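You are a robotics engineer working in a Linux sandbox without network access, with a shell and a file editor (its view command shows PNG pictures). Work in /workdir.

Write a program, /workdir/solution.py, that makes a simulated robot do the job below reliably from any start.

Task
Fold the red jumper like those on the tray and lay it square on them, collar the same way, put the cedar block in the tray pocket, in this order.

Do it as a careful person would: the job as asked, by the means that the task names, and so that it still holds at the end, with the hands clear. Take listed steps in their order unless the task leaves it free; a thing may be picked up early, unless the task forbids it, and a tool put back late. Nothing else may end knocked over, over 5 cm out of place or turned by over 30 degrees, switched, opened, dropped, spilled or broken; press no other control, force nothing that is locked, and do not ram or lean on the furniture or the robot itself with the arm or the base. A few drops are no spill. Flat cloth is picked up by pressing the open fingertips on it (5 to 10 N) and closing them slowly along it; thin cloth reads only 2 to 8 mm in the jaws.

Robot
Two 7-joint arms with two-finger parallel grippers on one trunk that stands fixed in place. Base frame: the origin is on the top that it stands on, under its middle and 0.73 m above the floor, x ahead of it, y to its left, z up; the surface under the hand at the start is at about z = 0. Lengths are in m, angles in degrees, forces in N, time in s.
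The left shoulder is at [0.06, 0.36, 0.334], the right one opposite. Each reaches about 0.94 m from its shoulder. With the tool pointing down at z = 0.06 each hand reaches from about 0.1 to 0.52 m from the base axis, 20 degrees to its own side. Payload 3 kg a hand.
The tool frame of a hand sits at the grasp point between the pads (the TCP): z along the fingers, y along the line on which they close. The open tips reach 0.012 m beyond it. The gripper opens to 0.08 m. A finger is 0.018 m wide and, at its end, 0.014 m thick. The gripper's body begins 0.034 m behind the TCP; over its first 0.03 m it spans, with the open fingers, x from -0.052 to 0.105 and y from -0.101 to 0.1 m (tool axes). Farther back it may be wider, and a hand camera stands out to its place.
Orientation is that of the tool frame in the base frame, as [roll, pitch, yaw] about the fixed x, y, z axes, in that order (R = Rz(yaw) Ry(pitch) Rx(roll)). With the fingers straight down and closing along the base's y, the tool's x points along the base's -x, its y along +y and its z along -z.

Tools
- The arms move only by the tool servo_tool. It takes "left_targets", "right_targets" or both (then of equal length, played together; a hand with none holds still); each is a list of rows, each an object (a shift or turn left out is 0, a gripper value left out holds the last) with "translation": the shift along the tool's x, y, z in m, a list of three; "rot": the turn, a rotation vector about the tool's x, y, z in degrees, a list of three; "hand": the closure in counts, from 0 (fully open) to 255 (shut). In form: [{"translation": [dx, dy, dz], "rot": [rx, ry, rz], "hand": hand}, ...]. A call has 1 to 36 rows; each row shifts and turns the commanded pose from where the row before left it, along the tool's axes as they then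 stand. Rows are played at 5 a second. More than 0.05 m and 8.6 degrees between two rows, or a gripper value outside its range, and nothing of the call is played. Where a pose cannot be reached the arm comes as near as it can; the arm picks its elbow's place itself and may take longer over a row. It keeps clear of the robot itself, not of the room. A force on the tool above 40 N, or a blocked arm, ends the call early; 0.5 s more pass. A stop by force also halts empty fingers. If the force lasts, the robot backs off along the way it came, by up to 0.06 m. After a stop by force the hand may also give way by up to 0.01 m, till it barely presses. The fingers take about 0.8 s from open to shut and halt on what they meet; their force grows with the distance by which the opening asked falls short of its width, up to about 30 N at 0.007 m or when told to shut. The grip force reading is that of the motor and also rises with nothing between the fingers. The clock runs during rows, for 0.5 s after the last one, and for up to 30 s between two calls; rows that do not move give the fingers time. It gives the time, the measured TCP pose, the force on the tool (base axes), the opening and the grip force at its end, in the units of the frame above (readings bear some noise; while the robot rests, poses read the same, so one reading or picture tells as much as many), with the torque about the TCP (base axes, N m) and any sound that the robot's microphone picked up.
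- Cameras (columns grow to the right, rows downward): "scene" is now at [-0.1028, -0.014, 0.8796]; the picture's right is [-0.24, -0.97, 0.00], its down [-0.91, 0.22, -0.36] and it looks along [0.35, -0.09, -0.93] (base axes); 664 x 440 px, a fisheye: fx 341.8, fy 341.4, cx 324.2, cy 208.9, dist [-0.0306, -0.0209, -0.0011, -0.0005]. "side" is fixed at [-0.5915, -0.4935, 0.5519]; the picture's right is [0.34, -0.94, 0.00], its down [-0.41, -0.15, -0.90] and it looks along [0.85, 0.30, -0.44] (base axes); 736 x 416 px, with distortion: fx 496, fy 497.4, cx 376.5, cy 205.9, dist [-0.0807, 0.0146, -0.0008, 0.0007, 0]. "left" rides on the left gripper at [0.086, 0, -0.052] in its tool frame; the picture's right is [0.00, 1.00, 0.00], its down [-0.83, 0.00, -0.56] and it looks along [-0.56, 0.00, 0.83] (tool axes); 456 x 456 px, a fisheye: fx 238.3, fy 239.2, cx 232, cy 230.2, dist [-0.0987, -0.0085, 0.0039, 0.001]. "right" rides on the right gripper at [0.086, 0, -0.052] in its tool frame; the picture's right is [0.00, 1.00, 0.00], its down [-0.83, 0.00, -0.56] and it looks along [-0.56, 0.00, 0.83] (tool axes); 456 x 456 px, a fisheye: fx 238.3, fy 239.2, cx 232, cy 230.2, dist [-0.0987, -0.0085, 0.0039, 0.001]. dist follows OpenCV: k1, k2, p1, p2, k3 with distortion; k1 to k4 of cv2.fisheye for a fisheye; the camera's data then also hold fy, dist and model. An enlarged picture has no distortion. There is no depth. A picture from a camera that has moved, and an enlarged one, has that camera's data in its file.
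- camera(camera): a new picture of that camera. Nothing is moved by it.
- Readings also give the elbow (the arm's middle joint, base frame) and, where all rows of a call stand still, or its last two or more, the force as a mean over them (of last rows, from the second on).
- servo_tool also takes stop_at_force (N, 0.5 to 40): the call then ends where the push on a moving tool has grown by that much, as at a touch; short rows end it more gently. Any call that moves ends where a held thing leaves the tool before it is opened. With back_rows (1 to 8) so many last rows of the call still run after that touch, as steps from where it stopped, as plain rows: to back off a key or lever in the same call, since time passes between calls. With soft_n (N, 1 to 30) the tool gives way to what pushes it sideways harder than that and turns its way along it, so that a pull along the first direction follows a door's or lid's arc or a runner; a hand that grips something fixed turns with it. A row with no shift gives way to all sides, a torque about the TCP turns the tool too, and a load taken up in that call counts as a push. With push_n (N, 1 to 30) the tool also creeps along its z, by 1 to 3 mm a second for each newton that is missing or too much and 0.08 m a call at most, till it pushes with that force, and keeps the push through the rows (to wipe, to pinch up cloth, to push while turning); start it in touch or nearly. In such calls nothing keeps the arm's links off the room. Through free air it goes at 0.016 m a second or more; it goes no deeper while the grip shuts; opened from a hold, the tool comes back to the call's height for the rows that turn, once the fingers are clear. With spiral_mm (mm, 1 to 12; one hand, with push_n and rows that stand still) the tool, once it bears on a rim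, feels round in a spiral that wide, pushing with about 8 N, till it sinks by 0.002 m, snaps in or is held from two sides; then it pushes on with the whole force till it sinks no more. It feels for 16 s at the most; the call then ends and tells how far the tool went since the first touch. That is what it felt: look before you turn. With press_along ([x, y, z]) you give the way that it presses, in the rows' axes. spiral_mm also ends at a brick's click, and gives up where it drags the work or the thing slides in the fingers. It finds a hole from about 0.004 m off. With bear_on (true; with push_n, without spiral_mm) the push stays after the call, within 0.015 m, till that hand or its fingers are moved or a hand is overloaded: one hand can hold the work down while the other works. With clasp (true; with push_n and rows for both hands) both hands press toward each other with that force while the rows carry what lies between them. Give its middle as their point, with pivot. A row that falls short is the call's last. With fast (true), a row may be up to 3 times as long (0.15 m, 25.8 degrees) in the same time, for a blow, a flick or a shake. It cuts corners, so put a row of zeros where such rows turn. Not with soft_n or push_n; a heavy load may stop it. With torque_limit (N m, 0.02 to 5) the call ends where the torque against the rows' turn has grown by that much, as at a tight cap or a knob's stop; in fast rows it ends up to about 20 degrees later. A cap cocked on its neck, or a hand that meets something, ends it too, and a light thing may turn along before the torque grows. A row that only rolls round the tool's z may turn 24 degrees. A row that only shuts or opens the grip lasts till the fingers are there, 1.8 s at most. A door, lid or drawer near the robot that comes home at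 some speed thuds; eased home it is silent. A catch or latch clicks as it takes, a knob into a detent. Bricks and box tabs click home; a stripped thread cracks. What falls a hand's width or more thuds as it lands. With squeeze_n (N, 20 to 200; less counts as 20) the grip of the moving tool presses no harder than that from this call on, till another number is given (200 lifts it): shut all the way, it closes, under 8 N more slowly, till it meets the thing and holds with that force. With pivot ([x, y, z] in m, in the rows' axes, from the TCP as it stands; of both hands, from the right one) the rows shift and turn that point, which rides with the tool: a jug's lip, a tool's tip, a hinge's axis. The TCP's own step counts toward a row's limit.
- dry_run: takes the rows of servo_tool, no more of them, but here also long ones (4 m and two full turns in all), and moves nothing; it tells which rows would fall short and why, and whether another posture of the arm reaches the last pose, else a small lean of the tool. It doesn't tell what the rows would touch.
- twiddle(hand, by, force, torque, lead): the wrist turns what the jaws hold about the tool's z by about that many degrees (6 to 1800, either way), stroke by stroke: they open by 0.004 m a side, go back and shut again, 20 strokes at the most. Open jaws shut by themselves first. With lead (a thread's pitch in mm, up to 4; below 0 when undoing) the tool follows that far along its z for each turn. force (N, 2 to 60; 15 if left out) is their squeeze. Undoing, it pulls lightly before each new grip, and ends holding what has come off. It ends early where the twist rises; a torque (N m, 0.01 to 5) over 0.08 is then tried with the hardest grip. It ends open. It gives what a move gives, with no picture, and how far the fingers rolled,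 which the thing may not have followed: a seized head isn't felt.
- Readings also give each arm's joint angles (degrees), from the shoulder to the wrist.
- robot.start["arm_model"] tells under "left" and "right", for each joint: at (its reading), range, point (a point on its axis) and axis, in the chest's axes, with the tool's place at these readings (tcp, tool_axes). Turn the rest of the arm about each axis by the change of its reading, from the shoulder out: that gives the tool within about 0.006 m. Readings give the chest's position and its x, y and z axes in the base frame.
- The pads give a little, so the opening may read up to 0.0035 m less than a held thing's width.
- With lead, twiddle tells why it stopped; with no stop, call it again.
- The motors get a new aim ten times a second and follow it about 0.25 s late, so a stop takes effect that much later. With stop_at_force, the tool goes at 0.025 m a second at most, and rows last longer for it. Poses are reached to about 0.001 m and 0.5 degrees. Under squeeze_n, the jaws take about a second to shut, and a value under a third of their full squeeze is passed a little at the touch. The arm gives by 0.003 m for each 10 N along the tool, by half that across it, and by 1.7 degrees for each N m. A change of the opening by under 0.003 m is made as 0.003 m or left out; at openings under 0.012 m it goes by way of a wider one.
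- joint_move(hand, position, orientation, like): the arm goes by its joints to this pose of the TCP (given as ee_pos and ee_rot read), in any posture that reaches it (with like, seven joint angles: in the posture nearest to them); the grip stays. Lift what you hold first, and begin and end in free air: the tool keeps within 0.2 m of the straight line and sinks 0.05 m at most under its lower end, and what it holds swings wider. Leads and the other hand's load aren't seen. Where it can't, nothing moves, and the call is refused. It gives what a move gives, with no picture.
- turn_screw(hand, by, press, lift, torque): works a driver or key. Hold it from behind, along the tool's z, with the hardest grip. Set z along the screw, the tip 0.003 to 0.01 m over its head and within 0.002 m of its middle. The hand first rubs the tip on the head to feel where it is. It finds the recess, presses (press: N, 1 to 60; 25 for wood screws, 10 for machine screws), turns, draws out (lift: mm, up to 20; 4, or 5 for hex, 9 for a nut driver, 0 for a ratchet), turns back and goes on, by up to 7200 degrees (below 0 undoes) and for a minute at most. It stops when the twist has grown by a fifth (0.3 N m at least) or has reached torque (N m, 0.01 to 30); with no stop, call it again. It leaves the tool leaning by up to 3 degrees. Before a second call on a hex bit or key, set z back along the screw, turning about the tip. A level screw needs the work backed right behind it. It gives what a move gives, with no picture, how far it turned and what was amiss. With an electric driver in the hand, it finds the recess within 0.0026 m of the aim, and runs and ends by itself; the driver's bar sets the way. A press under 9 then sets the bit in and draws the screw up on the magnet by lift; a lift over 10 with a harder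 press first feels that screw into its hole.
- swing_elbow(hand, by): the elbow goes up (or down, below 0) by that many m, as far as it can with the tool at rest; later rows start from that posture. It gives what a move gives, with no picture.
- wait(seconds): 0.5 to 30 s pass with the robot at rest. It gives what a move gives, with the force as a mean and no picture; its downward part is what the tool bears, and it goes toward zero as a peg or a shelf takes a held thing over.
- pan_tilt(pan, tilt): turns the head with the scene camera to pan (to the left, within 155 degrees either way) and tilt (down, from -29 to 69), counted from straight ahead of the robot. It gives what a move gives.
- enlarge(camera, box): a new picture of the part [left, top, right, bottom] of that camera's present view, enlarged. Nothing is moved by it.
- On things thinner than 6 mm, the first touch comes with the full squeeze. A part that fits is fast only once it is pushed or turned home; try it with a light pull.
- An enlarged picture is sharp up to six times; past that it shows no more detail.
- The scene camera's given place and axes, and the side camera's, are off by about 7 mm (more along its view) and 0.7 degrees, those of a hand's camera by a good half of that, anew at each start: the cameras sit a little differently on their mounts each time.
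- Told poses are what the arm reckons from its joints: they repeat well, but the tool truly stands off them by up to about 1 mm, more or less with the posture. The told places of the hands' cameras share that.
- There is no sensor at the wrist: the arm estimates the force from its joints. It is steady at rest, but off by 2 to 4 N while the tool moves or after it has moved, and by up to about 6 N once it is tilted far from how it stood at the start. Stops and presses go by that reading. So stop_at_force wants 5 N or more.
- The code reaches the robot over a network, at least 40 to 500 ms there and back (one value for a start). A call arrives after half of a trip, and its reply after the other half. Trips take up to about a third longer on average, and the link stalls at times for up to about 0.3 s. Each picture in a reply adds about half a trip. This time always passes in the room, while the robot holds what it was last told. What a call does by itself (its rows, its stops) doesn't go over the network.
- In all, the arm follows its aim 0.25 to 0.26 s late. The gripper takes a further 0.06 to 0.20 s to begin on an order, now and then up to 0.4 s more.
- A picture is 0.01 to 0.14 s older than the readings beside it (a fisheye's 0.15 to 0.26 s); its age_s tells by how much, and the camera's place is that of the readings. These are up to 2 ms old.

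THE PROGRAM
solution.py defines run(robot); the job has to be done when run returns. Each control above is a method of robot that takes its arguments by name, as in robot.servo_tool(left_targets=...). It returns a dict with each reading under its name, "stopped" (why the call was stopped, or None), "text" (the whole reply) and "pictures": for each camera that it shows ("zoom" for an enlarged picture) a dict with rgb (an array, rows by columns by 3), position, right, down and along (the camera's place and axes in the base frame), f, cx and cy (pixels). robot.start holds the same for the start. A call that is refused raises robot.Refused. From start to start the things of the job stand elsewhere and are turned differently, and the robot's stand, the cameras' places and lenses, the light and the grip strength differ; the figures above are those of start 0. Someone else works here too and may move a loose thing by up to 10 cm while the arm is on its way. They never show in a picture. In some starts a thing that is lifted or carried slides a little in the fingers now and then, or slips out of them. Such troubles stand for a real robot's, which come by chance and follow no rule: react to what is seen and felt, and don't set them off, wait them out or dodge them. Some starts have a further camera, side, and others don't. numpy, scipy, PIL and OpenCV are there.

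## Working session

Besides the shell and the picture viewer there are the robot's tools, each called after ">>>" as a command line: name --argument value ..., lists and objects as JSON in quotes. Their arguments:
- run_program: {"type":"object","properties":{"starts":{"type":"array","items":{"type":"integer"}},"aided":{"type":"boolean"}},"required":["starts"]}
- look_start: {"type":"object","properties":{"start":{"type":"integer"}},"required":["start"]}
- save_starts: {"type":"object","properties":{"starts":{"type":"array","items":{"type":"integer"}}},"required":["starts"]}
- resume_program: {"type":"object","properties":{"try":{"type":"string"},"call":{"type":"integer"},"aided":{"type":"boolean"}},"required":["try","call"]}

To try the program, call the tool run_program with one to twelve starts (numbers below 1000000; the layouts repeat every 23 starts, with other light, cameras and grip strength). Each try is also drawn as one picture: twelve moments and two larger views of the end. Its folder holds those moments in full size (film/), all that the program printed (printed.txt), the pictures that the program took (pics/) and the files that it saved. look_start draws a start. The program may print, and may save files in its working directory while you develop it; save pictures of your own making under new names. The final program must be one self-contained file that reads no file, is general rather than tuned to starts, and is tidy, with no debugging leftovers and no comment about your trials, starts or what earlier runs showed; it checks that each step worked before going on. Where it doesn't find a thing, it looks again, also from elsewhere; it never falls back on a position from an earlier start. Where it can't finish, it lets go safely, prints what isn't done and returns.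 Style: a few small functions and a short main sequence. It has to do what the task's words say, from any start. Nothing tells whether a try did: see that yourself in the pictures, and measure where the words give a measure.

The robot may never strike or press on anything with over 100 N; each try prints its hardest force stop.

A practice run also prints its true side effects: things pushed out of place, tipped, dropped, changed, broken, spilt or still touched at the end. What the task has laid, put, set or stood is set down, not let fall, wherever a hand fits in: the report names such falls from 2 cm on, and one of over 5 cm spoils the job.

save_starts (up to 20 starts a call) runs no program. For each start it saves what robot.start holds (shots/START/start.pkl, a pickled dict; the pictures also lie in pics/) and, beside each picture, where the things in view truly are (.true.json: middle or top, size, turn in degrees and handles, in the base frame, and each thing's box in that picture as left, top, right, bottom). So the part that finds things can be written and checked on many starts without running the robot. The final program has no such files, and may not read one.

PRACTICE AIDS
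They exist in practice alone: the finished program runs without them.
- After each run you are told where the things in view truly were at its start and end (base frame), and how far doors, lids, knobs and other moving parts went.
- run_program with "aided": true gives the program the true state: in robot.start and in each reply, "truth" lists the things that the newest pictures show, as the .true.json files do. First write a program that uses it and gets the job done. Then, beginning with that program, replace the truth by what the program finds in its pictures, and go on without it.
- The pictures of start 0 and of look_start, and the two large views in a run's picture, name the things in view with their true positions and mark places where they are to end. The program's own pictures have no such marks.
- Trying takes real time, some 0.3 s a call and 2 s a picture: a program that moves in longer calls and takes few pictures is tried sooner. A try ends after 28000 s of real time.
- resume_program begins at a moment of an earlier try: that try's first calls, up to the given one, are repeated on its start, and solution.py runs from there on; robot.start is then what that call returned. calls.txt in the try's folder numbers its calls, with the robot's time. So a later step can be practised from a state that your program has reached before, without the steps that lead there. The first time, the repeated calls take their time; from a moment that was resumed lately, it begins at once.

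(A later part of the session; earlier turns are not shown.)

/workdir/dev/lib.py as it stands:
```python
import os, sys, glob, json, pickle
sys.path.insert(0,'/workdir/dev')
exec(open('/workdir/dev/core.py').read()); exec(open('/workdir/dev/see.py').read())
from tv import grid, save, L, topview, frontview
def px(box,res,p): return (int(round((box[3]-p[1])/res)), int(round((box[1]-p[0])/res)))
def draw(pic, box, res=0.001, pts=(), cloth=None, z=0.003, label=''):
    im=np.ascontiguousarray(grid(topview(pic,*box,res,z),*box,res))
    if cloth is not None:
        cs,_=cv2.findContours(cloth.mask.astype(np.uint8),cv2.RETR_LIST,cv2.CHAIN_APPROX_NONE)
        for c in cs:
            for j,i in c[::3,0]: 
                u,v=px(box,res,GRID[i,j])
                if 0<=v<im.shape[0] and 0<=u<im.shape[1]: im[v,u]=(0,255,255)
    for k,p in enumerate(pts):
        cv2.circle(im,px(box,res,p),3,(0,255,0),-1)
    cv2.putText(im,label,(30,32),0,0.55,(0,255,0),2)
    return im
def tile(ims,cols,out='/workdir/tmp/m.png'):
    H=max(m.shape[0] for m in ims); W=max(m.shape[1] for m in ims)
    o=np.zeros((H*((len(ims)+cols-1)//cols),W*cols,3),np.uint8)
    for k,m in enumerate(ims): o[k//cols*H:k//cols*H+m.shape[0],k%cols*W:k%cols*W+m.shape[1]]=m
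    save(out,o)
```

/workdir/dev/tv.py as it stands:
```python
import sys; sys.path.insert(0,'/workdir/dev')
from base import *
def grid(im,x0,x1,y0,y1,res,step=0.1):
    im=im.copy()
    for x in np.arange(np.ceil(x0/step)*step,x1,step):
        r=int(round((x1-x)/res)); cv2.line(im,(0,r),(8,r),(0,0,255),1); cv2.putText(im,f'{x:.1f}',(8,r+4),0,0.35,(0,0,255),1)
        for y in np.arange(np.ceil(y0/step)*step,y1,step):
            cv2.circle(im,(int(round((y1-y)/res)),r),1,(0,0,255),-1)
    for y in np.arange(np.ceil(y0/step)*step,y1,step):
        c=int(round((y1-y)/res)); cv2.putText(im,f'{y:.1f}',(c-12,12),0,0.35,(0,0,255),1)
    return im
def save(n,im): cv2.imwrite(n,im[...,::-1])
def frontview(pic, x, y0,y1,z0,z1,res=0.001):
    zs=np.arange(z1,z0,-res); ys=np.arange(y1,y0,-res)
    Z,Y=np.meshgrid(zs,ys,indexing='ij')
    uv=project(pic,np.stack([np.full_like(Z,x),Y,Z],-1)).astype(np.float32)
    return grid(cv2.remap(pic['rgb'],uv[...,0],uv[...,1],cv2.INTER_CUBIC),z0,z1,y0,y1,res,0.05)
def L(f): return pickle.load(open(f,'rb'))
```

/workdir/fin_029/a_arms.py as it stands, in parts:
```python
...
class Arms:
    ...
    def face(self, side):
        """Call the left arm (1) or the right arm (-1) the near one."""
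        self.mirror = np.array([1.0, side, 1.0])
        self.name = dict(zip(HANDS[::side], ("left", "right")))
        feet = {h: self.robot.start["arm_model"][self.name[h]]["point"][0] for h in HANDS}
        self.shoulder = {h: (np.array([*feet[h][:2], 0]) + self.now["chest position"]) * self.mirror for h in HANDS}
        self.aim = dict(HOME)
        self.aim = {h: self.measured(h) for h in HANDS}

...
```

```bash
cd /workdir; FULL=1 python3 dev/raw.py 029 overscene 400 4; python3 - <<'E'
exec(open('/workdir/dev/lib.py').read())
f=sorted(glob.glob('/workdir/runs/029_start24/*_final.pkl'))[0]
p=L(f); print(p['truth']); print(p['all'].get('folded grey jumper'))
E
```

```text
12
{'name': 'red jumper', 'centre': array([ 0.174, -0.109,  0.073]), 'corners': array([[ 0.088, -0.052,  0.068],
       [ 0.23 , -0.002,  0.087],
       [ 0.254, -0.178,  0.079],
       [ 0.105, -0.2  ,  0.058]]), 'top_z': 0.105, 'own_corners': array([[ 0.245, -0.043,  0.074],
       [ 0.25 , -0.146,  0.078],
       [ 0.231, -0.044,  0.058],
       [ 0.219, -0.14 ,  0.076]]), 'lies_open': 0.21, 'neck': array([ 0.256, -0.091,  0.074])}
{'name': 'folded grey jumper', 'centre': array([ 0.19 , -0.09 ,  0.044]), 'size': [0.184, 0.183, 0.026], 'yaw': np.float64(89.0), 'tilt': 0, 'foot_top_z': [0.032, 0.057]}
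```

View /workdir/tmp/m.png

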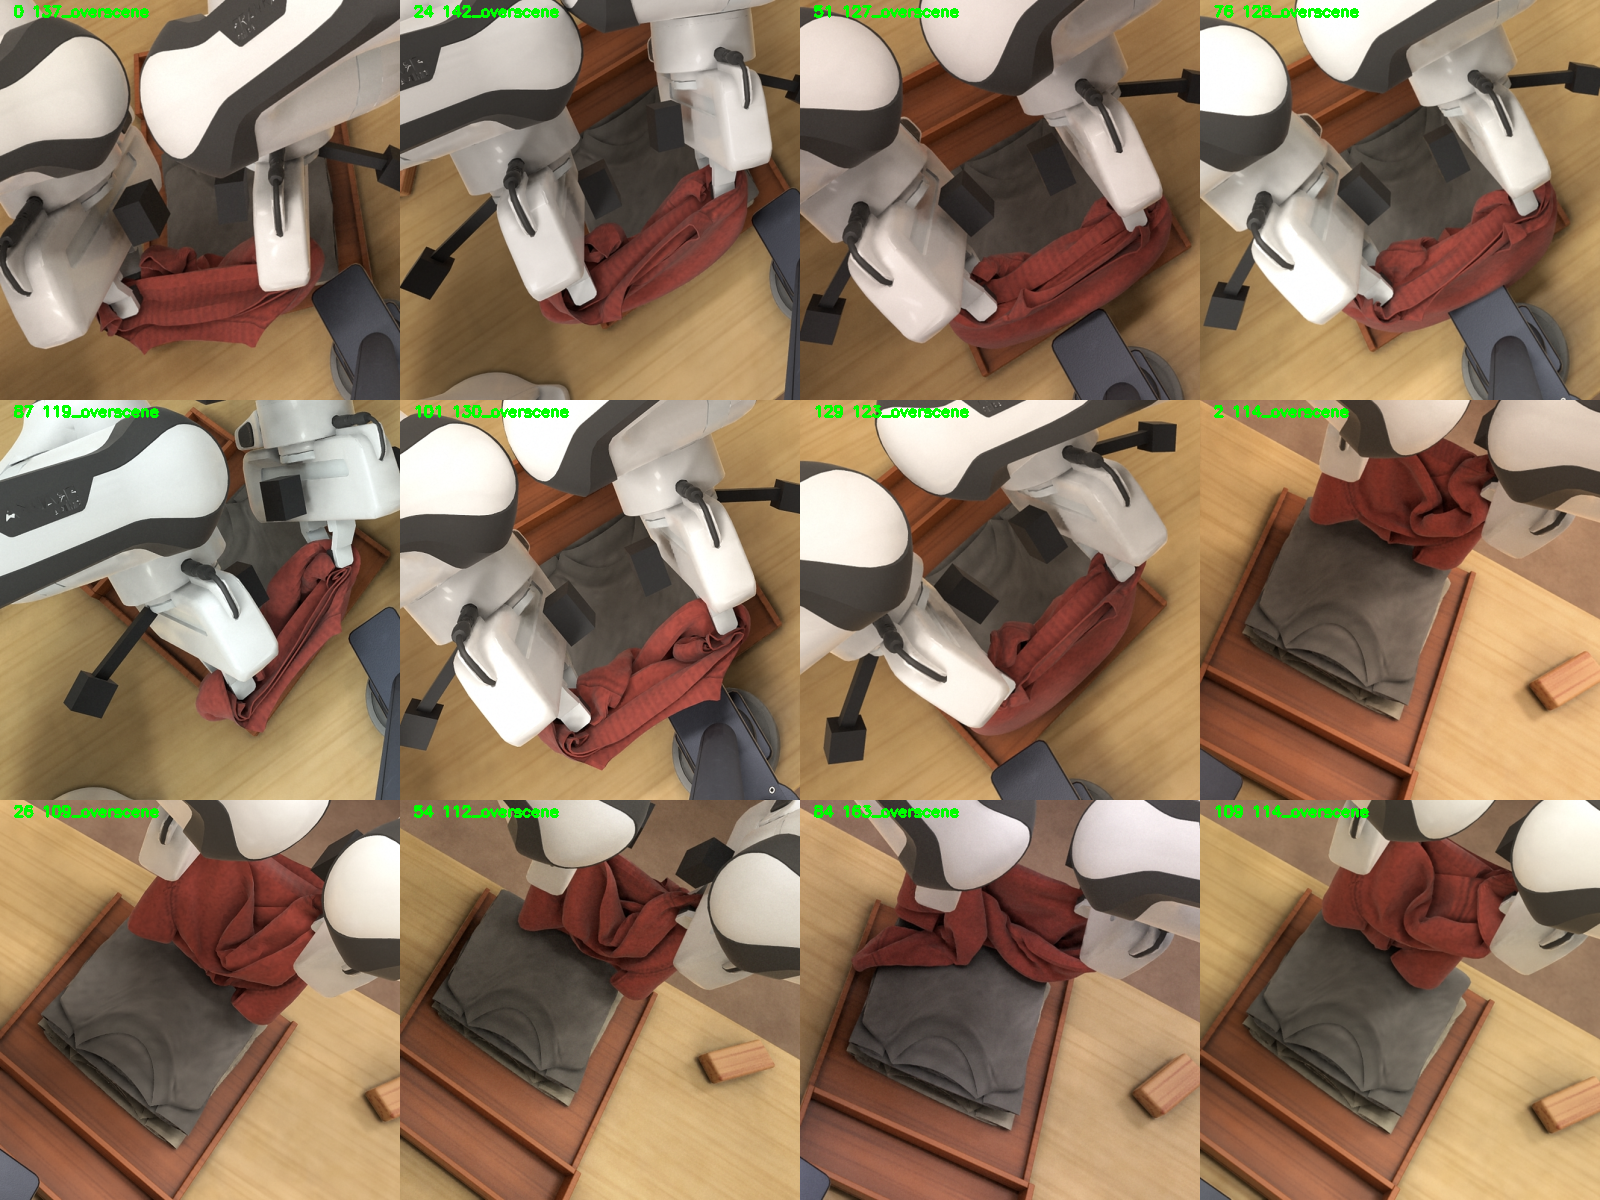

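```bash
cd /workdir; python3 - <<'E'
exec(open('/workdir/dev/lib.py').read())
ims=[]
for s in (24,51,129,76,2,26,54,109):
    for tag in ('over','down','end'):
        fs=sorted(glob.glob(f'/workdir/runs/029_start{s}/*_{tag}.pkl'))
        if not fs: continue
        p=L(fs[0]); c=p['truth']['centre'] if p['truth'] else None
        if c is None: continue
        d=c-p['position']; x,y,z=[d@p[a] for a in ('right','down','along')]
        u,v=p['cx']+p['f']*x/z,p['cy']+p['f']*y/z; h=p['f']*0.15/z
        M=np.array([[330/(2*h),0,-(u-h)*330/(2*h)],[0,330/(2*h),-(v-h)*330/(2*h)]])
        im=cv2.warpAffine(p['rgb'],M,(330,330),flags=cv2.INTER_CUBIC)
        cv2.putText(im,f'{s} {tag}',(5,16),0,0.5,(0,255,0),2); ims.append(im)
tile(ims,6)
E
```

```text
(no output)
```

View /workdir/tmp/m.png

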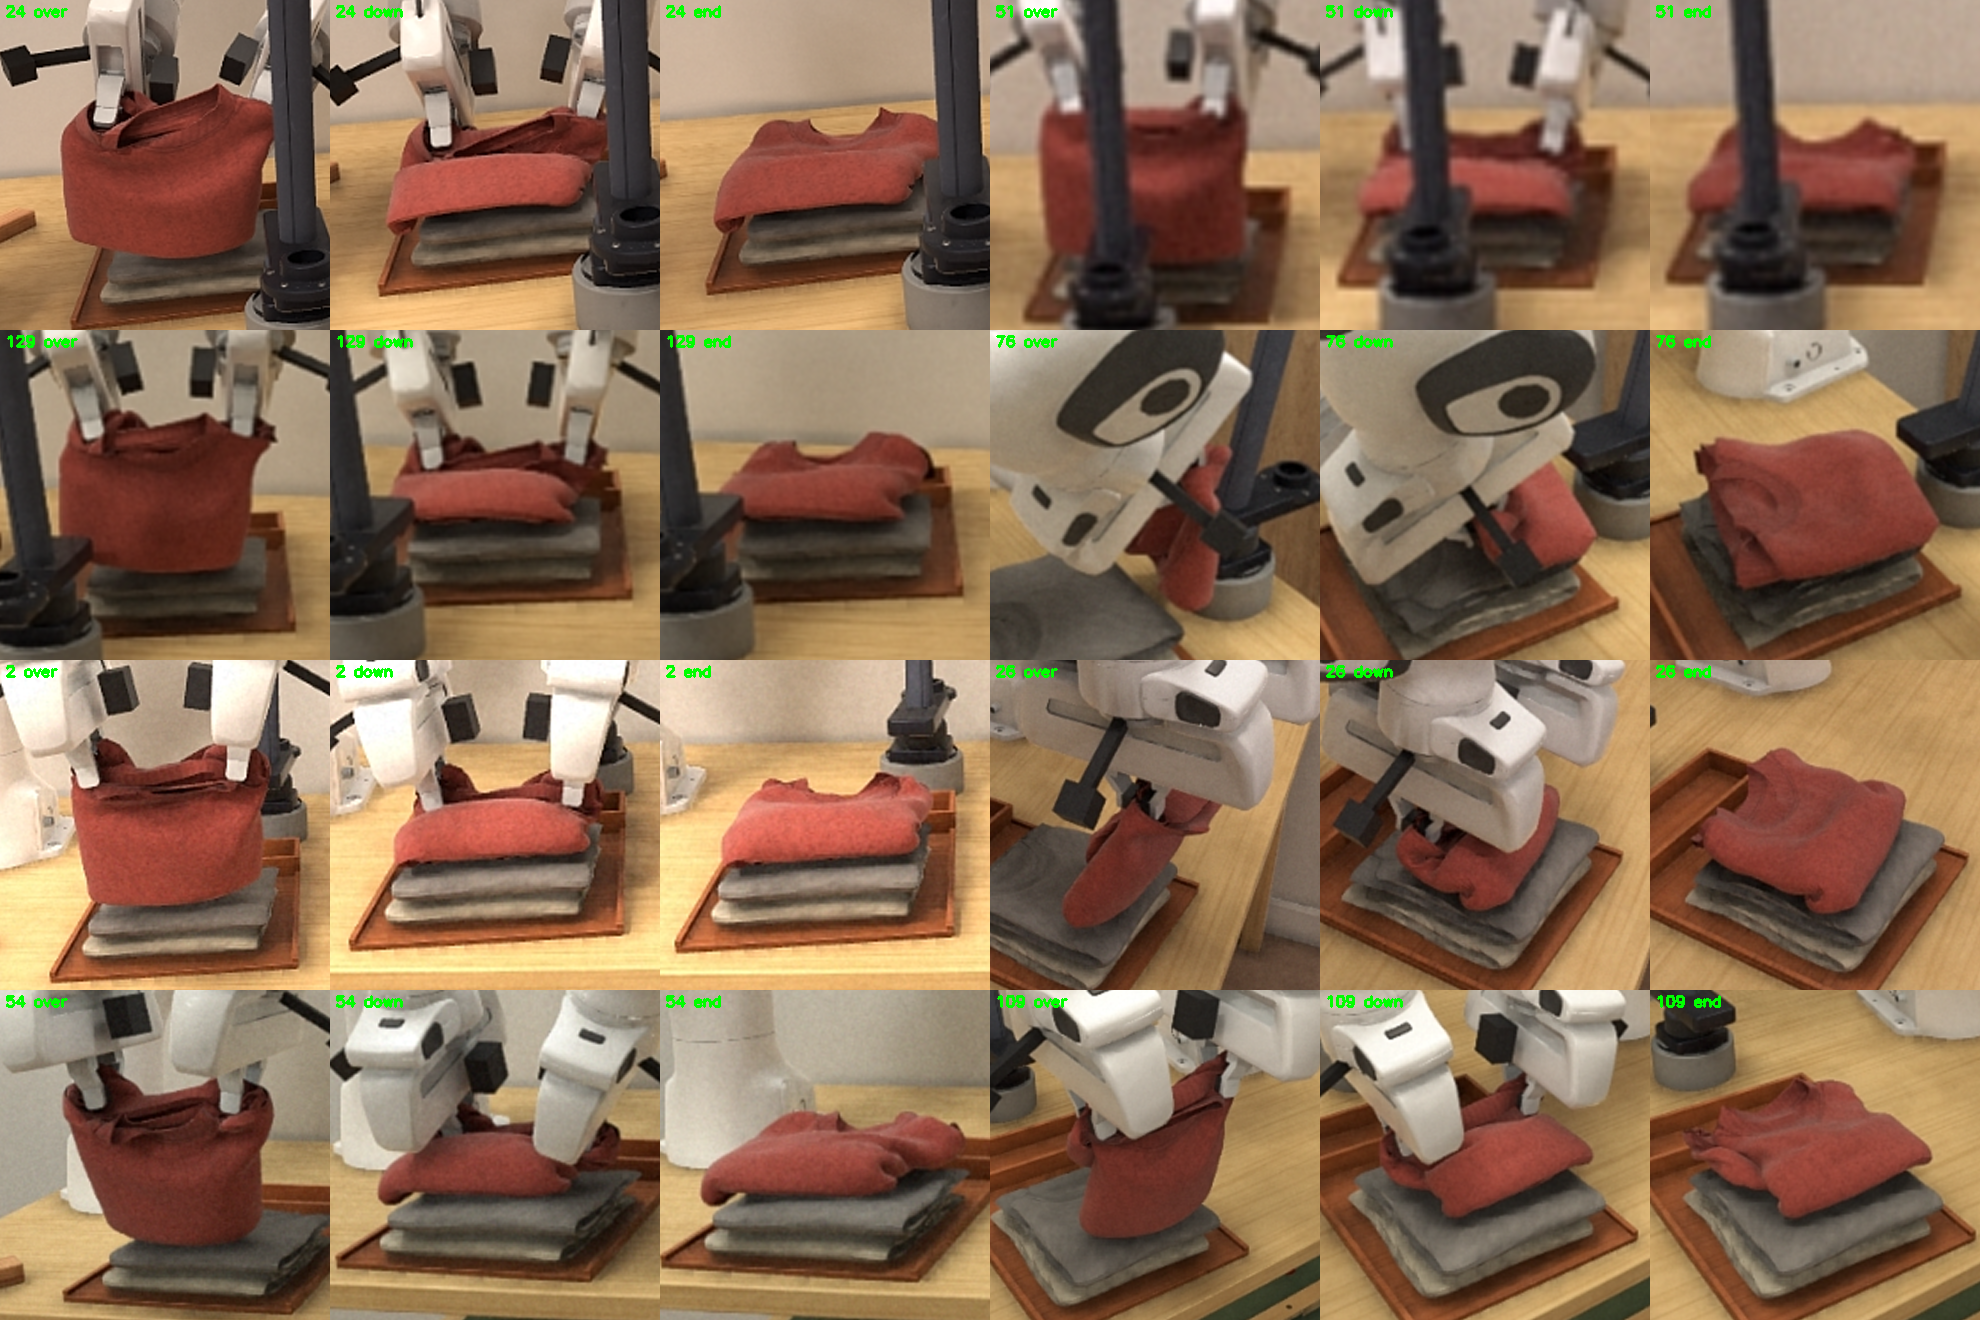

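```bash
cd /workdir; nproc; free -g | head -2; cp solution.py tmp/sol_029.py; cat > solution.py <<'E'
import time, os
def run(robot):
    print(os.getcwd(), 'begin', time.strftime('%X'), list(robot.start)[:30])
    for i in range(6):
        robot.camera(camera='scene')
    print('end', time.strftime('%X'))
E
ls runs/029_start24 | head -50; head -12 runs/029_start24/calls.txt
```

```text
2
               total        used        free      shared  buff/cache   available
Mem:               3           0           3           0           0           3
005_side.pkl
009_tray.pkl
011_blockview.pkl
017_block.pkl
027_blockview.pkl
033_block.pkl
046_scene.pkl
049_heap.pkl
051_heap.pkl
058_hangscene.pkl
061_trail.pkl
071_T.pkl
079_Tlay.pkl
080_Tzoom.pkl
091_open.pkl
098_hem.pkl
101_cuffview.pkl
108_peel.pkl
114_cuffview.pkl
122_peel.pkl
128_two.pkl
139_carry.pkl
141_over.pkl
142_overscene.pkl
144_down.pkl
146_opened.pkl
152_final.pkl
153_finalzoom.pkl
154_end.pkl
calls.txt
film
film.png
log.txt
pics
printed.txt
solution.py
state_hem_98.pk
state_two_125.pk
1 3.8 s servo_tool
2 7.7 s joint_move
3 9.0 s servo_tool
4 11.2 s joint_move
5 11.7 s camera
6 13.9 s pan_tilt
7 15.8 s joint_move
8 19.3 s joint_move
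9 19.6 s camera
10 21.9 s joint_move
11 22.3 s camera
12 28.0 s servo_tool
```

>>> resume_program --try "029_start24" --call 3 --aided true

```text
start 24: the program ran to its end; ended at 13 s after 6 calls; force stops 0; side effects: none; picture: runs/030_start24/film.png
truly, at the start (base frame, m): red jumper middle [0.163, -0.692, 0.023], its own corners (two of the hem, then the upper outer ends) [[0.114, -0.642, 0.003], [0.275, -0.747, 0.003], [0.189, -0.759, 0.035], [0.13, -0.682, 0.001]], the middle of its top edge [0.224, -0.673, 0.004], 19% lying open; cedar block middle [0.013, -0.156, 0.011], turned 9.0 degrees; tray pocket top [0.369, 0.094, 0.006], turned -90.0 degrees
truly, at the end (base frame, m): red jumper middle [0.163, -0.692, 0.023], its own corners (two of the hem, then the upper outer ends) [[0.114, -0.642, 0.003], [0.275, -0.747, 0.003], [0.189, -0.759, 0.035], [0.13, -0.682, 0.001]], the middle of its top edge [0.224, -0.673, 0.004], 19% lying open; cedar block middle [0.013, -0.156, 0.011], turned 9.0 degrees; tray pocket top [0.369, 0.094, 0.006], turned -90.0 degrees; knitwear tray middle [0.248, 0.095, 0.015], turned -90.0 degrees; folded grey jumper middle [0.19, 0.09, 0.044], turned -89.0 degrees; folded cream jumper middle [0.196, 0.098, 0.019], turned -92.0 degrees
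/workdir/runs/030_start24 begin 21:49:50 ['stopped', 'text', 'time', 'left_ee_pos', 'left_ee_rot', 'left_force', 'left_wrist_torque', 'left_gripper_width', 'left_grasp_force', 'left_joint angles', 'left_elbow', 'right_ee_pos', 'right_ee_rot', 'right_force', 'right_wrist_torque', 'right_gripper_width', 'right_grasp_force', 'right_joint angles', 'right_elbow', "right joints allow a turn about the tool's z of", 'chest position', 'chest axes', 'head pan, tilt', 'truth', 'pictures', 'arm_model']
end 21:50:02
```

>>> resume_program --try "029_start2" --call 3 --aided true

```text
start 2: the program ran to its end; ended at 9 s after 6 calls; force stops 0; side effects: none; picture: runs/031_start2/film.png
truly, at the start (base frame, m): red jumper middle [0.268, 0.689, 0.023], its own corners (two of the hem, then the upper outer ends) [[0.296, 0.624, 0.003], [0.183, 0.78, 0.003], [0.268, 0.76, 0.035], [0.296, 0.668, 0.001]], the middle of its top edge [0.204, 0.692, 0.004], 18% lying open; cedar block middle [0.408, 0.178, 0.011], turned -119.0 degrees; tray pocket top [0.141, -0.059, 0.006], turned 96.0 degrees; folded grey jumper middle [0.319, -0.034, 0.044], turned 98.0 degrees; folded cream jumper middle [0.317, -0.048, 0.019], turned 95.0 degrees
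truly, at the end (base frame, m): red jumper middle [0.268, 0.689, 0.023], its own corners (two of the hem, then the upper outer ends) [[0.296, 0.624, 0.003], [0.183, 0.78, 0.003], [0.268, 0.76, 0.035], [0.296, 0.668, 0.001]], the middle of its top edge [0.204, 0.692, 0.004], 18% lying open; cedar block middle [0.408, 0.178, 0.011], turned -119.0 degrees; tray pocket top [0.141, -0.059, 0.006], turned 96.0 degrees; folded grey jumper middle [0.319, -0.034, 0.044], turned 98.0 degrees; folded cream jumper middle [0.317, -0.048, 0.019], turned 95.0 degrees; knitwear tray middle [0.262, -0.046, 0.015], turned 96.0 degrees
/workdir/runs/031_start2 begin 21:50:56 ['stopped', 'text', 'time', 'left_ee_pos', 'left_ee_rot', 'left_force', 'left_wrist_torque', 'left_gripper_width', 'left_grasp_force', 'left_joint angles', 'left_elbow', 'right_ee_pos', 'right_ee_rot', 'right_force', 'right_wrist_torque', 'right_gripper_width', 'right_grasp_force', 'right_joint angles', 'right_elbow', 'chest position', 'chest axes', 'head pan, tilt', 'truth', 'pictures', 'arm_model']
end 21:51:06
```

```bash
cd /workdir; ls runs | tail -5; cp tmp/sol_029.py solution.py; diff -q fin/c_job.py fin_029/c_job.py; for s in 0 24 51 76 87 101 129 2 26 54 84 109; do echo "== $s"; awk '/^package/{p=1} p' runs/029_start$s/log.txt | grep -E "^    T " | cut -c1-200; grep -B3 "^package" runs/029_start$s/log.txt | grep "^    T " | tail -1; done
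```

```text
029_start76
029_start84
029_start87
030_start24
031_start2
== 0
    T [[0.449, 0.452, 0.248], [0.455, 0.334, 0.288], [0.469, 0.442, 0.28], [0.459, 0.34, 0.262]] [0.424, 0.372, 0.23] 0.12 0.298
    T [[0.083, -0.021, 0.176], [0.146, -0.117, 0.207], [0.116, -0.016, 0.195], [0.135, -0.123, 0.184]] [0.08, -0.111, 0.177] 0.11 0.212
    T [[0.183, 0.016, 0.085], [0.249, -0.06, 0.112], [0.209, 0.021, 0.11], [0.232, -0.084, 0.096]] [0.183, -0.071, 0.096] 0.15 0.123
    T [[0.2, 0.019, 0.085], [0.289, -0.06, 0.066], [0.235, 0.029, 0.064], [0.252, -0.076, 0.073]] [0.204, -0.053, 0.091] 0.19 0.124
    T [[0.394, 0.452, 0.012], [0.394, 0.335, 0.013], [0.427, 0.449, 0.046], [0.428, 0.341, 0.01]] [0.364, 0.378, 0.002] 0.24 0.054
== 24
    T [[0.441, 0.436, 0.275], [0.44, 0.326, 0.285], [0.47, 0.44, 0.271], [0.45, 0.347, 0.263]] [0.409, 0.386, 0.25] 0.13 0.297
    T [[0.095, -0.04, 0.211], [0.104, -0.147, 0.212], [0.114, -0.039, 0.189], [0.089, -0.138, 0.186]] [0.068, -0.104, 0.215] 0.09 0.231
    T [[0.193, -0.045, 0.116], [0.232, -0.142, 0.101], [0.216, -0.041, 0.098], [0.198, -0.137, 0.095]] [0.162, -0.103, 0.113] 0.16 0.128
    T [[0.245, -0.043, 0.074], [0.25, -0.146, 0.078], [0.231, -0.044, 0.058], [0.219, -0.14, 0.076]] [0.256, -0.091, 0.074] 0.21 0.105
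    T [[0.381, 0.435, 0.027], [0.393, 0.331, 0.025], [0.434, 0.444, 0.04], [0.408, 0.35, 0.009]] [0.348, 0.397, 0.002] 0.24 0.05
== 51
    T [[0.432, 0.428, 0.284], [0.432, 0.312, 0.282], [0.449, 0.419, 0.27], [0.432, 0.325, 0.261]] [0.41, 0.388, 0.255] 0.11 0.295
    T [[0.114, 0.071, 0.214], [0.122, -0.041, 0.212], [0.12, 0.065, 0.192], [0.106, -0.029, 0.193]] [0.082, 0.03, 0.203] 0.08 0.221
    T [[0.219, 0.079, 0.117], [0.222, -0.03, 0.114], [0.23, 0.067, 0.101], [0.219, -0.024, 0.09]] [0.192, 0.036, 0.096] 0.17 0.127
    T [[0.265, 0.074, 0.066], [0.277, -0.036, 0.075], [0.25, 0.068, 0.058], [0.238, -0.026, 0.067]] [0.241, 0.033, 0.089] 0.21 0.111
    T [[0.375, 0.431, 0.027], [0.382, 0.319, 0.015], [0.413, 0.424, 0.044], [0.406, 0.329, 0.017]] [0.347, 0.386, 0.002] 0.25 0.052
== 76
    T [[0.442, 0.451, 0.264], [0.446, 0.324, 0.258], [0.445, 0.459, 0.25], [0.451, 0.336, 0.26]] [0.413, 0.38, 0.249] 0.11 0.29
    T [[0.089, 0.08, 0.188], [0.09, -0.052, 0.187], [0.081, 0.087, 0.174], [0.092, -0.039, 0.185]] [0.06, 0.007, 0.199] 0.09 0.216
    T [[0.191, 0.083, 0.099], [0.193, -0.048, 0.095], [0.19, 0.089, 0.084], [0.197, -0.035, 0.093]] [0.161, 0.01, 0.101] 0.16 0.12
    T [[0.234, 0.074, 0.072], [0.264, -0.039, 0.069], [0.206, 0.09, 0.06], [0.216, -0.032, 0.067]] [0.253, 0.022, 0.075] 0.23 0.099
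    T [[0.382, 0.448, 0.011], [0.384, 0.324, 0.013], [0.434, 0.46, 0.036], [0.417, 0.337, 0.01]] [0.355, 0.381, 0.002] 0.24 0.057
== 87
    T [[0.418, 0.432, 0.257], [0.427, 0.321, 0.259], [0.43, 0.428, 0.283], [0.431, 0.35, 0.25]] [0.388, 0.367, 0.238] 0.14 0.287
    T [[0.108, -0.01, 0.197], [0.074, -0.117, 0.187], [0.139, -0.01, 0.208], [0.072, -0.096, 0.166]] [0.05, -0.069, 0.199] 0.12 0.21
    T [[0.204, -0.047, 0.103], [0.171, -0.152, 0.097], [0.234, -0.055, 0.116], [0.173, -0.127, 0.08]] [0.153, -0.102, 0.114] 0.15 0.126
    T [[0.253, -0.076, 0.08], [0.223, -0.171, 0.079], [0.262, -0.07, 0.062], [0.184, -0.14, 0.068]] [0.239, -0.135, 0.079] 0.2 0.109
    T [[0.365, 0.431, 0.012], [0.364, 0.33, 0.011], [0.381, 0.416, 0.028], [0.405, 0.352, 0.009]] [0.332, 0.372, 0.002] 0.23 0.056
== 101
    T [[0.426, 0.438, 0.257], [0.446, 0.328, 0.253], [0.459, 0.433, 0.281], [0.453, 0.356, 0.261]] [0.41, 0.381, 0.234] 0.14 0.284
    T [[0.05, 0.032, 0.196], [0.067, -0.078, 0.183], [0.092, 0.034, 0.196], [0.073, -0.049, 0.183]] [0.026, -0.027, 0.196] 0.11 0.215
    T [[0.156, 0.032, 0.102], [0.171, -0.077, 0.09], [0.192, 0.035, 0.11], [0.178, -0.047, 0.093]] [0.129, -0.026, 0.096] 0.14 0.123
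    T [[0.22, 0.028, 0.079], [0.256, -0.064, 0.063], [0.221, 0.034, 0.058], [0.197, -0.051, 0.068]] [0.245, -0.019, 0.071] 0.21 0.1
    T [[0.377, 0.441, 0.012], [0.381, 0.33, 0.019], [0.407, 0.418, 0.026], [0.426, 0.356, 0.009]] [0.354, 0.382, 0.002] 0.23 0.057
== 129
    T [[0.432, 0.432, 0.268], [0.436, 0.319, 0.273], [0.441, 0.439, 0.245], [0.436, 0.338, 0.253]] [0.406, 0.367, 0.262] 0.11 0.29
    T [[0.139, 0.138, 0.192], [0.123, 0.024, 0.2], [0.138, 0.144, 0.168], [0.114, 0.043, 0.181]] [0.105, 0.075, 0.202] 0.09 0.216
    T [[0.242, 0.115, 0.103], [0.225, 0.003, 0.111], [0.245, 0.118, 0.078], [0.222, 0.019, 0.089]] [0.209, 0.052, 0.11] 0.14 0.129
    T [[0.277, 0.101, 0.091], [0.293, -0.006, 0.069], [0.268, 0.115, 0.058], [0.241, 0.014, 0.071]] [0.273, 0.052, 0.086] 0.2 0.113
    T [[0.365, 0.431, 0.02], [0.37, 0.323, 0.016], [0.429, 0.444, 0.035], [0.409, 0.34, 0.011]] [0.339, 0.376, 0.002] 0.24 0.055
== 2
    T [[0.315, 0.338, 0.269], [0.313, 0.229, 0.277], [0.301, 0.319, 0.282], [0.294, 0.267, 0.259]] [0.32, 0.289, 0.244] 0.11 0.293
    T [[0.414, 0.032, 0.21], [0.42, -0.079, 0.212], [0.399, 0.011, 0.215], [0.406, -0.045, 0.187]] [0.435, -0.019, 0.186] 0.09 0.228
    T [[0.3, 0.021, 0.105], [0.307, -0.089, 0.11], [0.283, 0.0, 0.111], [0.292, -0.056, 0.082]] [0.322, -0.03, 0.09] 0.14 0.126
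    T [[0.235, 0.003, 0.07], [0.239, -0.115, 0.071], [0.241, -0.008, 0.059], [0.281, -0.06, 0.066]] [0.239, -0.039, 0.065] 0.2 0.101
    T [[0.375, 0.339, 0.019], [0.364, 0.225, 0.022], [0.344, 0.309, 0.031], [0.337, 0.266, 0.015]] [0.395, 0.292, 0.002] 0.22 0.051
== 26
    T [[0.31, 0.322, 0.25], [0.31, 0.205, 0.277], [0.302, 0.301, 0.269], [0.292, 0.24, 0.244]] [0.334, 0.275, 0.221] 0.14 0.283
    T [[0.416, -0.008, 0.197], [0.389, -0.121, 0.225], [0.399, -0.025, 0.215], [0.392, -0.09, 0.185]] [0.443, -0.06, 0.18] 0.13 0.23
    T [[0.289, 0.006, 0.09], [0.266, -0.103, 0.114], [0.269, -0.007, 0.109], [0.261, -0.076, 0.076]] [0.312, -0.045, 0.099] 0.13 0.12
    T [[0.225, -0.006, 0.078], [0.197, -0.104, 0.059], [0.219, -0.014, 0.064], [0.249, -0.079, 0.068]] [0.209, -0.044, 0.064] 0.19 0.108
    T [[0.366, 0.325, 0.013], [0.352, 0.203, 0.031], [0.335, 0.3, 0.037], [0.329, 0.245, 0.009]] [0.389, 0.275, 0.002] 0.23 0.054
== 54
    T [[0.259, 0.257, 0.264], [0.272, 0.113, 0.282], [0.271, 0.249, 0.284], [0.259, 0.138, 0.262]] [0.275, 0.194, 0.25] 0.13 0.29
    T [[0.39, -0.058, 0.197], [0.383, -0.197, 0.221], [0.39, -0.06, 0.221], [0.387, -0.179, 0.193]] [0.407, -0.123, 0.187] 0.11 0.231
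    T [[0.274, -0.056, 0.093], [0.277, -0.19, 0.118], [0.282, -0.054, 0.116], [0.27, -0.176, 0.087]] [0.293, -0.121, 0.09] 0.15 0.124
    T [[0.241, -0.06, 0.062], [0.197, -0.197, 0.052], [0.22, -0.052, 0.059], [0.239, -0.183, 0.066]] [0.211, -0.121, 0.075] 0.21 0.103
    T [[0.31, 0.258, 0.015], [0.32, 0.115, 0.026], [0.307, 0.249, 0.042], [0.311, 0.142, 0.01]] [0.363, 0.194, 0.002] 0.25 0.051
== 84
    T [[0.265, 0.349, 0.26], [0.21, 0.278, 0.03], [0.264, 0.354, 0.267], [0.231, 0.176, 0.226]] [0.268, 0.27, 0.233] 0.11 0.281
    T [[0.397, 0.032, 0.173], [0.331, 0.048, 0.025], [0.392, 0.036, 0.178], [0.381, -0.145, 0.125]] [0.42, -0.043, 0.144] 0.14 0.199
    T [[0.295, 0.017, 0.092], [0.331, 0.047, 0.024], [0.29, 0.021, 0.098], [0.346, -0.167, 0.053]] [0.326, -0.058, 0.088] 0.18 0.121
    T [[0.262, 0.017, 0.072], [0.331, 0.046, 0.023], [0.27, 0.027, 0.06], [0.349, -0.165, 0.05]] [0.316, -0.056, 0.085] 0.24 0.108
    T [[0.342, 0.351, 0.015], [0.325, 0.239, 0.012], [0.309, 0.353, 0.034], [0.298, 0.194, 0.026]] [0.35, 0.28, 0.002] 0.25 0.057
== 109
    T [[0.33, 0.337, 0.277], [0.34, 0.207, 0.276], [0.313, 0.313, 0.274], [0.308, 0.284, 0.245]] [0.338, 0.273, 0.248] 0.11 0.292
    T [[0.432, 0.027, 0.224], [0.434, -0.104, 0.226], [0.417, 0.004, 0.217], [0.417, -0.029, 0.183]] [0.447, -0.042, 0.2] 0.09 0.236
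    T [[0.307, 0.031, 0.114], [0.31, -0.1, 0.117], [0.29, 0.009, 0.104], [0.299, -0.024, 0.078]] [0.323, -0.038, 0.091] 0.13 0.126
    T [[0.245, 0.017, 0.074], [0.234, -0.116, 0.073], [0.258, 0.009, 0.058], [0.296, -0.024, 0.075]] [0.254, -0.047, 0.084] 0.19 0.113
    T [[0.379, 0.337, 0.015], [0.377, 0.209, 0.025], [0.35, 0.305, 0.035], [0.331, 0.283, 0.018]] [0.399, 0.276, 0.002] 0.21 0.055
```

```bash
cd /workdir; grep -E "^(end|hang yaw|cuff \[|taut|Tlay|hem|table|package|FINAL|MISSED|SHORT)|Trouble:|40\.|stopped" runs/029_start84/log.txt | cut -c1-220; echo; for s in 0 24 51 76 101 129 87 2 26 54 109; do echo "== $s"; grep -E "^(hang yaw|cuff \[|taut|MISSED|SHORT)|Trouble:" runs/029_start$s/log.txt | cut -c1-160; grep -A2 -E "^\[.*(force|Force)" runs/029_start$s/log.txt | cut -c1-220; done; M=0.6 python3 dev/raw.py 029 heap,hangscene,trail,T,Tlay,Tzoom,open,hem,peel 330 6 84
```

```text
table 0.465 rim 0.072 pile [ 0.313 -0.054] [-0.988 -0.152] [0.173 0.181]
<run_path>.Trouble: the fingers missed the block
end [0.177 0.713] [0.181 0.719] -23.305 [0.242 0.547 0.173 0.726]
hang yaw -120.0 neck off -65.892 length 0.761 held 1
cuff [0.453 0.493] beyond 0.241 93.699
end [0.456 0.508] [0.459 0.513] 104.449 [0.426 0.584 0.217 0.694]
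hang yaw -120.0 neck off 94.704 length 0.446 held 0
cuff [0.428 0.57 ] beyond 0.319 87.253
end [0.433 0.598] [0.435 0.602] 141.631 [0.397 0.662 0.42  0.571]
hang yaw -120.0 neck off -87.934 length 0.747 held 1
cuff [0.412 0.217] beyond -0.034 93.777
taut 0.379
Tlay [0.221 0.29 ] turn -2.796 lengths [0.218 0.214] hem 0.243 creases 0.032 neck [-0.004  0.12 ]
[115] servo_tool real 92 sim 244.7 stopped in row 4 (left hand): the force on the tool passed its limit at 40 N (the readings are from after the  
hem [0.2  0.29] turn 0.037 lengths [0.156 0.158] hem 0.266 creases 0.024 neck [-0.011  0.15 ] caps [ 0.143  0.114 -0.165  0.094]
package 0.157 [-0.121  0.091] 0.212 ends [-0.111  0.089] [-0.123  0.095] v [-0.002  0.156]
[157] servo_tool real 16 sim 329.2 stopped in row 2 (left hand): the held thing left the tool; the commanded pose is now the measured one 
FINAL size [0.222 0.162] pile [0.173 0.181] off [-0.032  0.018 -0.011 -0.03 ] fill 0.877 truth [-0.099 -0.091  0.092 -0.072  0.112  0.056 -0.121  0.027]

== 0
hang yaw 92.0 neck off -43.512 length 0.757 held 1
cuff [0.444 0.322] beyond 0.001 107.491
taut 0.378
[36] servo_tool real 4 sim 43.6 stopped in row 9 (right hand): the force on the tool changed by as much as was asked; the commanded pose now l 
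    near [ 0.38  -0.223  0.02 ] [-35.  -8.   6.] F [-0.9, -0.3, 1.0] w 0.0695 q [28, 60, 40, 87, -37, 57, 44] elb [0.3  0.17 0.44] 
[37] servo_tool real 2 sim 44.5  
--
[81] servo_tool real 57 sim 149.0 stopped in row 4 (right hand): the force on the tool passed its limit at 40 N (the readings are from after the 
    near [0.306 0.496 0.016] [ 92.   1. -16.] F [-0.9, -1.8, 10.4] w 0.0035 q [-71, 18, 36, 167, 22, 7, 35] elb [0.16 0.5  0.62] 
    far [0.316 0.28  0.017] [92. -0. 12.] F [1.1, 0.8, 0.2] w 0.004 q [75, 48, -7, 99, 24, 23, -43] elb [ 0.14 -0.08  0.48] 
== 24
<run_path>.Trouble: the fingers missed the block
hang yaw -60.0 neck off 26.972 length 0.752 held 1
cuff [0.496 0.114] beyond -0.086 94.268
taut 0.38
[40] servo_tool real 5 sim 89.2 stopped in row 9 (right hand): the force on the tool changed by as much as was asked; the commanded pose now l 
    near [ 0.381 -0.331  0.021] [ 30. -26. -15.] F [0.4, 1.5, 3.4] w 0.0311 q [-99, -75, 139, 59, 76, 74, 60] elb [0.16 0.05 0.36] 
[41] servo_tool real 3 sim 90.7  
== 51
hang yaw 92.0 neck off -59.358 length 0.755 held 1
cuff [0.4   0.286] beyond -0.043 94.313
taut 0.379
== 76
hang yaw 92.0 neck off -39.445 length 0.754 held 1
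cuff [0.434 0.329] beyond 0.015 98.554
taut 0.378
[20] servo_tool real 2 sim 34.5 stopped in row 7 (right hand): the force on the tool changed by as much as was asked; the commanded pose now l 
    near [0.003 0.141 0.023] [-90.  10.  15.] F [-1.5, 0.6, 2.3] w 0.08 q [9, -29, 122, 168, 62, 30, -22] elb [-0.14  0.32  0.59] ELBOWBACK
[21] servo_tool real 2 sim 36.3  
--
[25] servo_tool real 5 sim 45.6 stopped in row 9 (right hand): the force on the tool changed by as much as was asked; the commanded pose now l 
    near [ 0.379 -0.218  0.024] [-32. -13.   8.] F [-1.1, -0.7, 1.4] w 0.0316 q [-90, -61, 140, 83, 46, 68, 4] elb [0.12 0.05 0.43] 
[26] servo_tool real 2 sim 46.8  
== 101
hang yaw 92.0 neck off -27.953 length 0.759 held 1
cuff [0.434 0.27 ] beyond -0.014 102.875
taut 0.378
[18] servo_tool real 2 sim 28.8 stopped in row 4 (right hand): the force on the tool changed by as much as was asked; the commanded pose now l 
    near [0.037 0.148 0.037] [-90.  -0.  20.] F [1.0, 1.6, 1.4] w 0.0799 q [-5, -16, 116, 171, 46, 30, -26] elb [-0.06  0.28  0.63] 
[19] servo_tool real 1 sim 29.7  
--
[21] servo_tool real 2 sim 31.9 stopped in row 4 (right hand): the force on the tool passed its limit at 40 N (the readings are from after the 
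    near [0.043 0.148 0.036] [-90.  -0.  20.] F [2.3, 0.4, 1.9] w 0.0799 q [-8, -15, 117, 171, 44, 29, -26] elb [-0.05  0.27  0.63] 
[22] servo_tool real 2 sim 32.9  
== 129
hang yaw 92.0 neck off -13.235 length 0.752 held 1
cuff [0.427 0.322] beyond -0.008 106.339
taut 0.378
[23] servo_tool real 3 sim 43.4 stopped in row 9 (right hand): the force on the tool changed by as much as was asked; the commanded pose now l 
    near [ 0.38  -0.208  0.02 ] [-29. -22.  12.] F [-0.7, 1.5, 1.2] w 0.0313 q [28, 67, 42, 76, -28, 73, 42] elb [0.31 0.16 0.4 ] 
[24] servo_tool real 2 sim 44.6  
--
[68] servo_tool real 138 sim 147.0 stopped in row 4 (right hand): the force on the tool passed its limit at 40 N (the readings are from after the 
    near [0.286 0.489 0.017] [ 92.   1. -23.] F [0.5, 0.9, 4.4] w 0.004 q [-74, 17, 37, 167, 34, 16, 21] elb [0.15 0.49 0.62] 
    far [0.293 0.271 0.016] [92. -0. 12.] F [0.7, 1.7, 0.4] w 0.004 q [76, 46, -6, 104, 22, 20, -40] elb [ 0.14 -0.09  0.49] 
== 87
hang yaw 92.0 neck off -30.535 length 0.748 held 1
cuff [0.414 0.201] beyond 0.001 97.706
taut 0.379
[23] servo_tool real 4 sim 52.6 stopped in row 9 (right hand): the force on the tool changed by as much as was asked; the commanded pose now l 
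    near [ 0.38  -0.35   0.021] [ 33. -21. -14.] F [2.0, -1.7, 1.8] w 0.0312 q [40, 75, 37, 58, -13, 53, 94] elb [0.27 0.11 0.35] 
[24] servo_tool real 2 sim 54.1  
== 2
hang yaw -120.0 neck off 18.694 length 0.764 held 1
cuff [0.394 0.206] beyond -0.061 94.421
taut 0.379
== 26
hang yaw -120.0 neck off 24.793 length 0.769 held 1
cuff [0.406 0.208] beyond -0.049 96.486
taut 0.379
[22] servo_tool real 3 sim 40.0 stopped in row 9 (left hand): the force on the tool changed by as much as was asked; the commanded pose now li 
    near [ 0.38  -0.296  0.02 ] [-33.   0.   0.] F [-0.4, -0.1, 0.7] w 0.0313 q [41, 64, 32, 75, -37, 52, 48] elb [0.27 0.12 0.41] 
[23] servo_tool real 2 sim 41.4  
== 54
hang yaw -120.0 neck off -49.899 length 0.763 held 1
cuff [0.338 0.138] beyond -0.062 84.649
taut 0.379
== 109
hang yaw -120.0 neck off -18.282 length 0.764 held 1
cuff [0.369 0.224] beyond -0.04 87.877
taut 0.379
[24] servo_tool real 4 sim 36.0 stopped in row 9 (left hand): the force on the tool changed by as much as was asked; the commanded pose now li 
    near [ 0.38  -0.271  0.021] [-33.   0.   0.] F [1.3, 1.5, 1.2] w 0.0313 q [38, 59, 32, 83, -37, 48, 49] elb [0.28 0.14 0.43] 
[25] servo_tool real 1 sim 37.0  
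--
[81] servo_tool real 21 sim 156.8 stopped in row 3 (right hand): the force on the tool passed its limit at 40 N (the readings are from after the 
    far [ 0.3   -0.06   0.069] [113.   0.   0.] F [0.0, -1.4, 1.4] w 0.015 q [53, 9, -1, 158, 1, 13, -62] elb [ 0.14 -0.26  0.63] 
[82] servo_tool real 14 sim 157.9  
19
```

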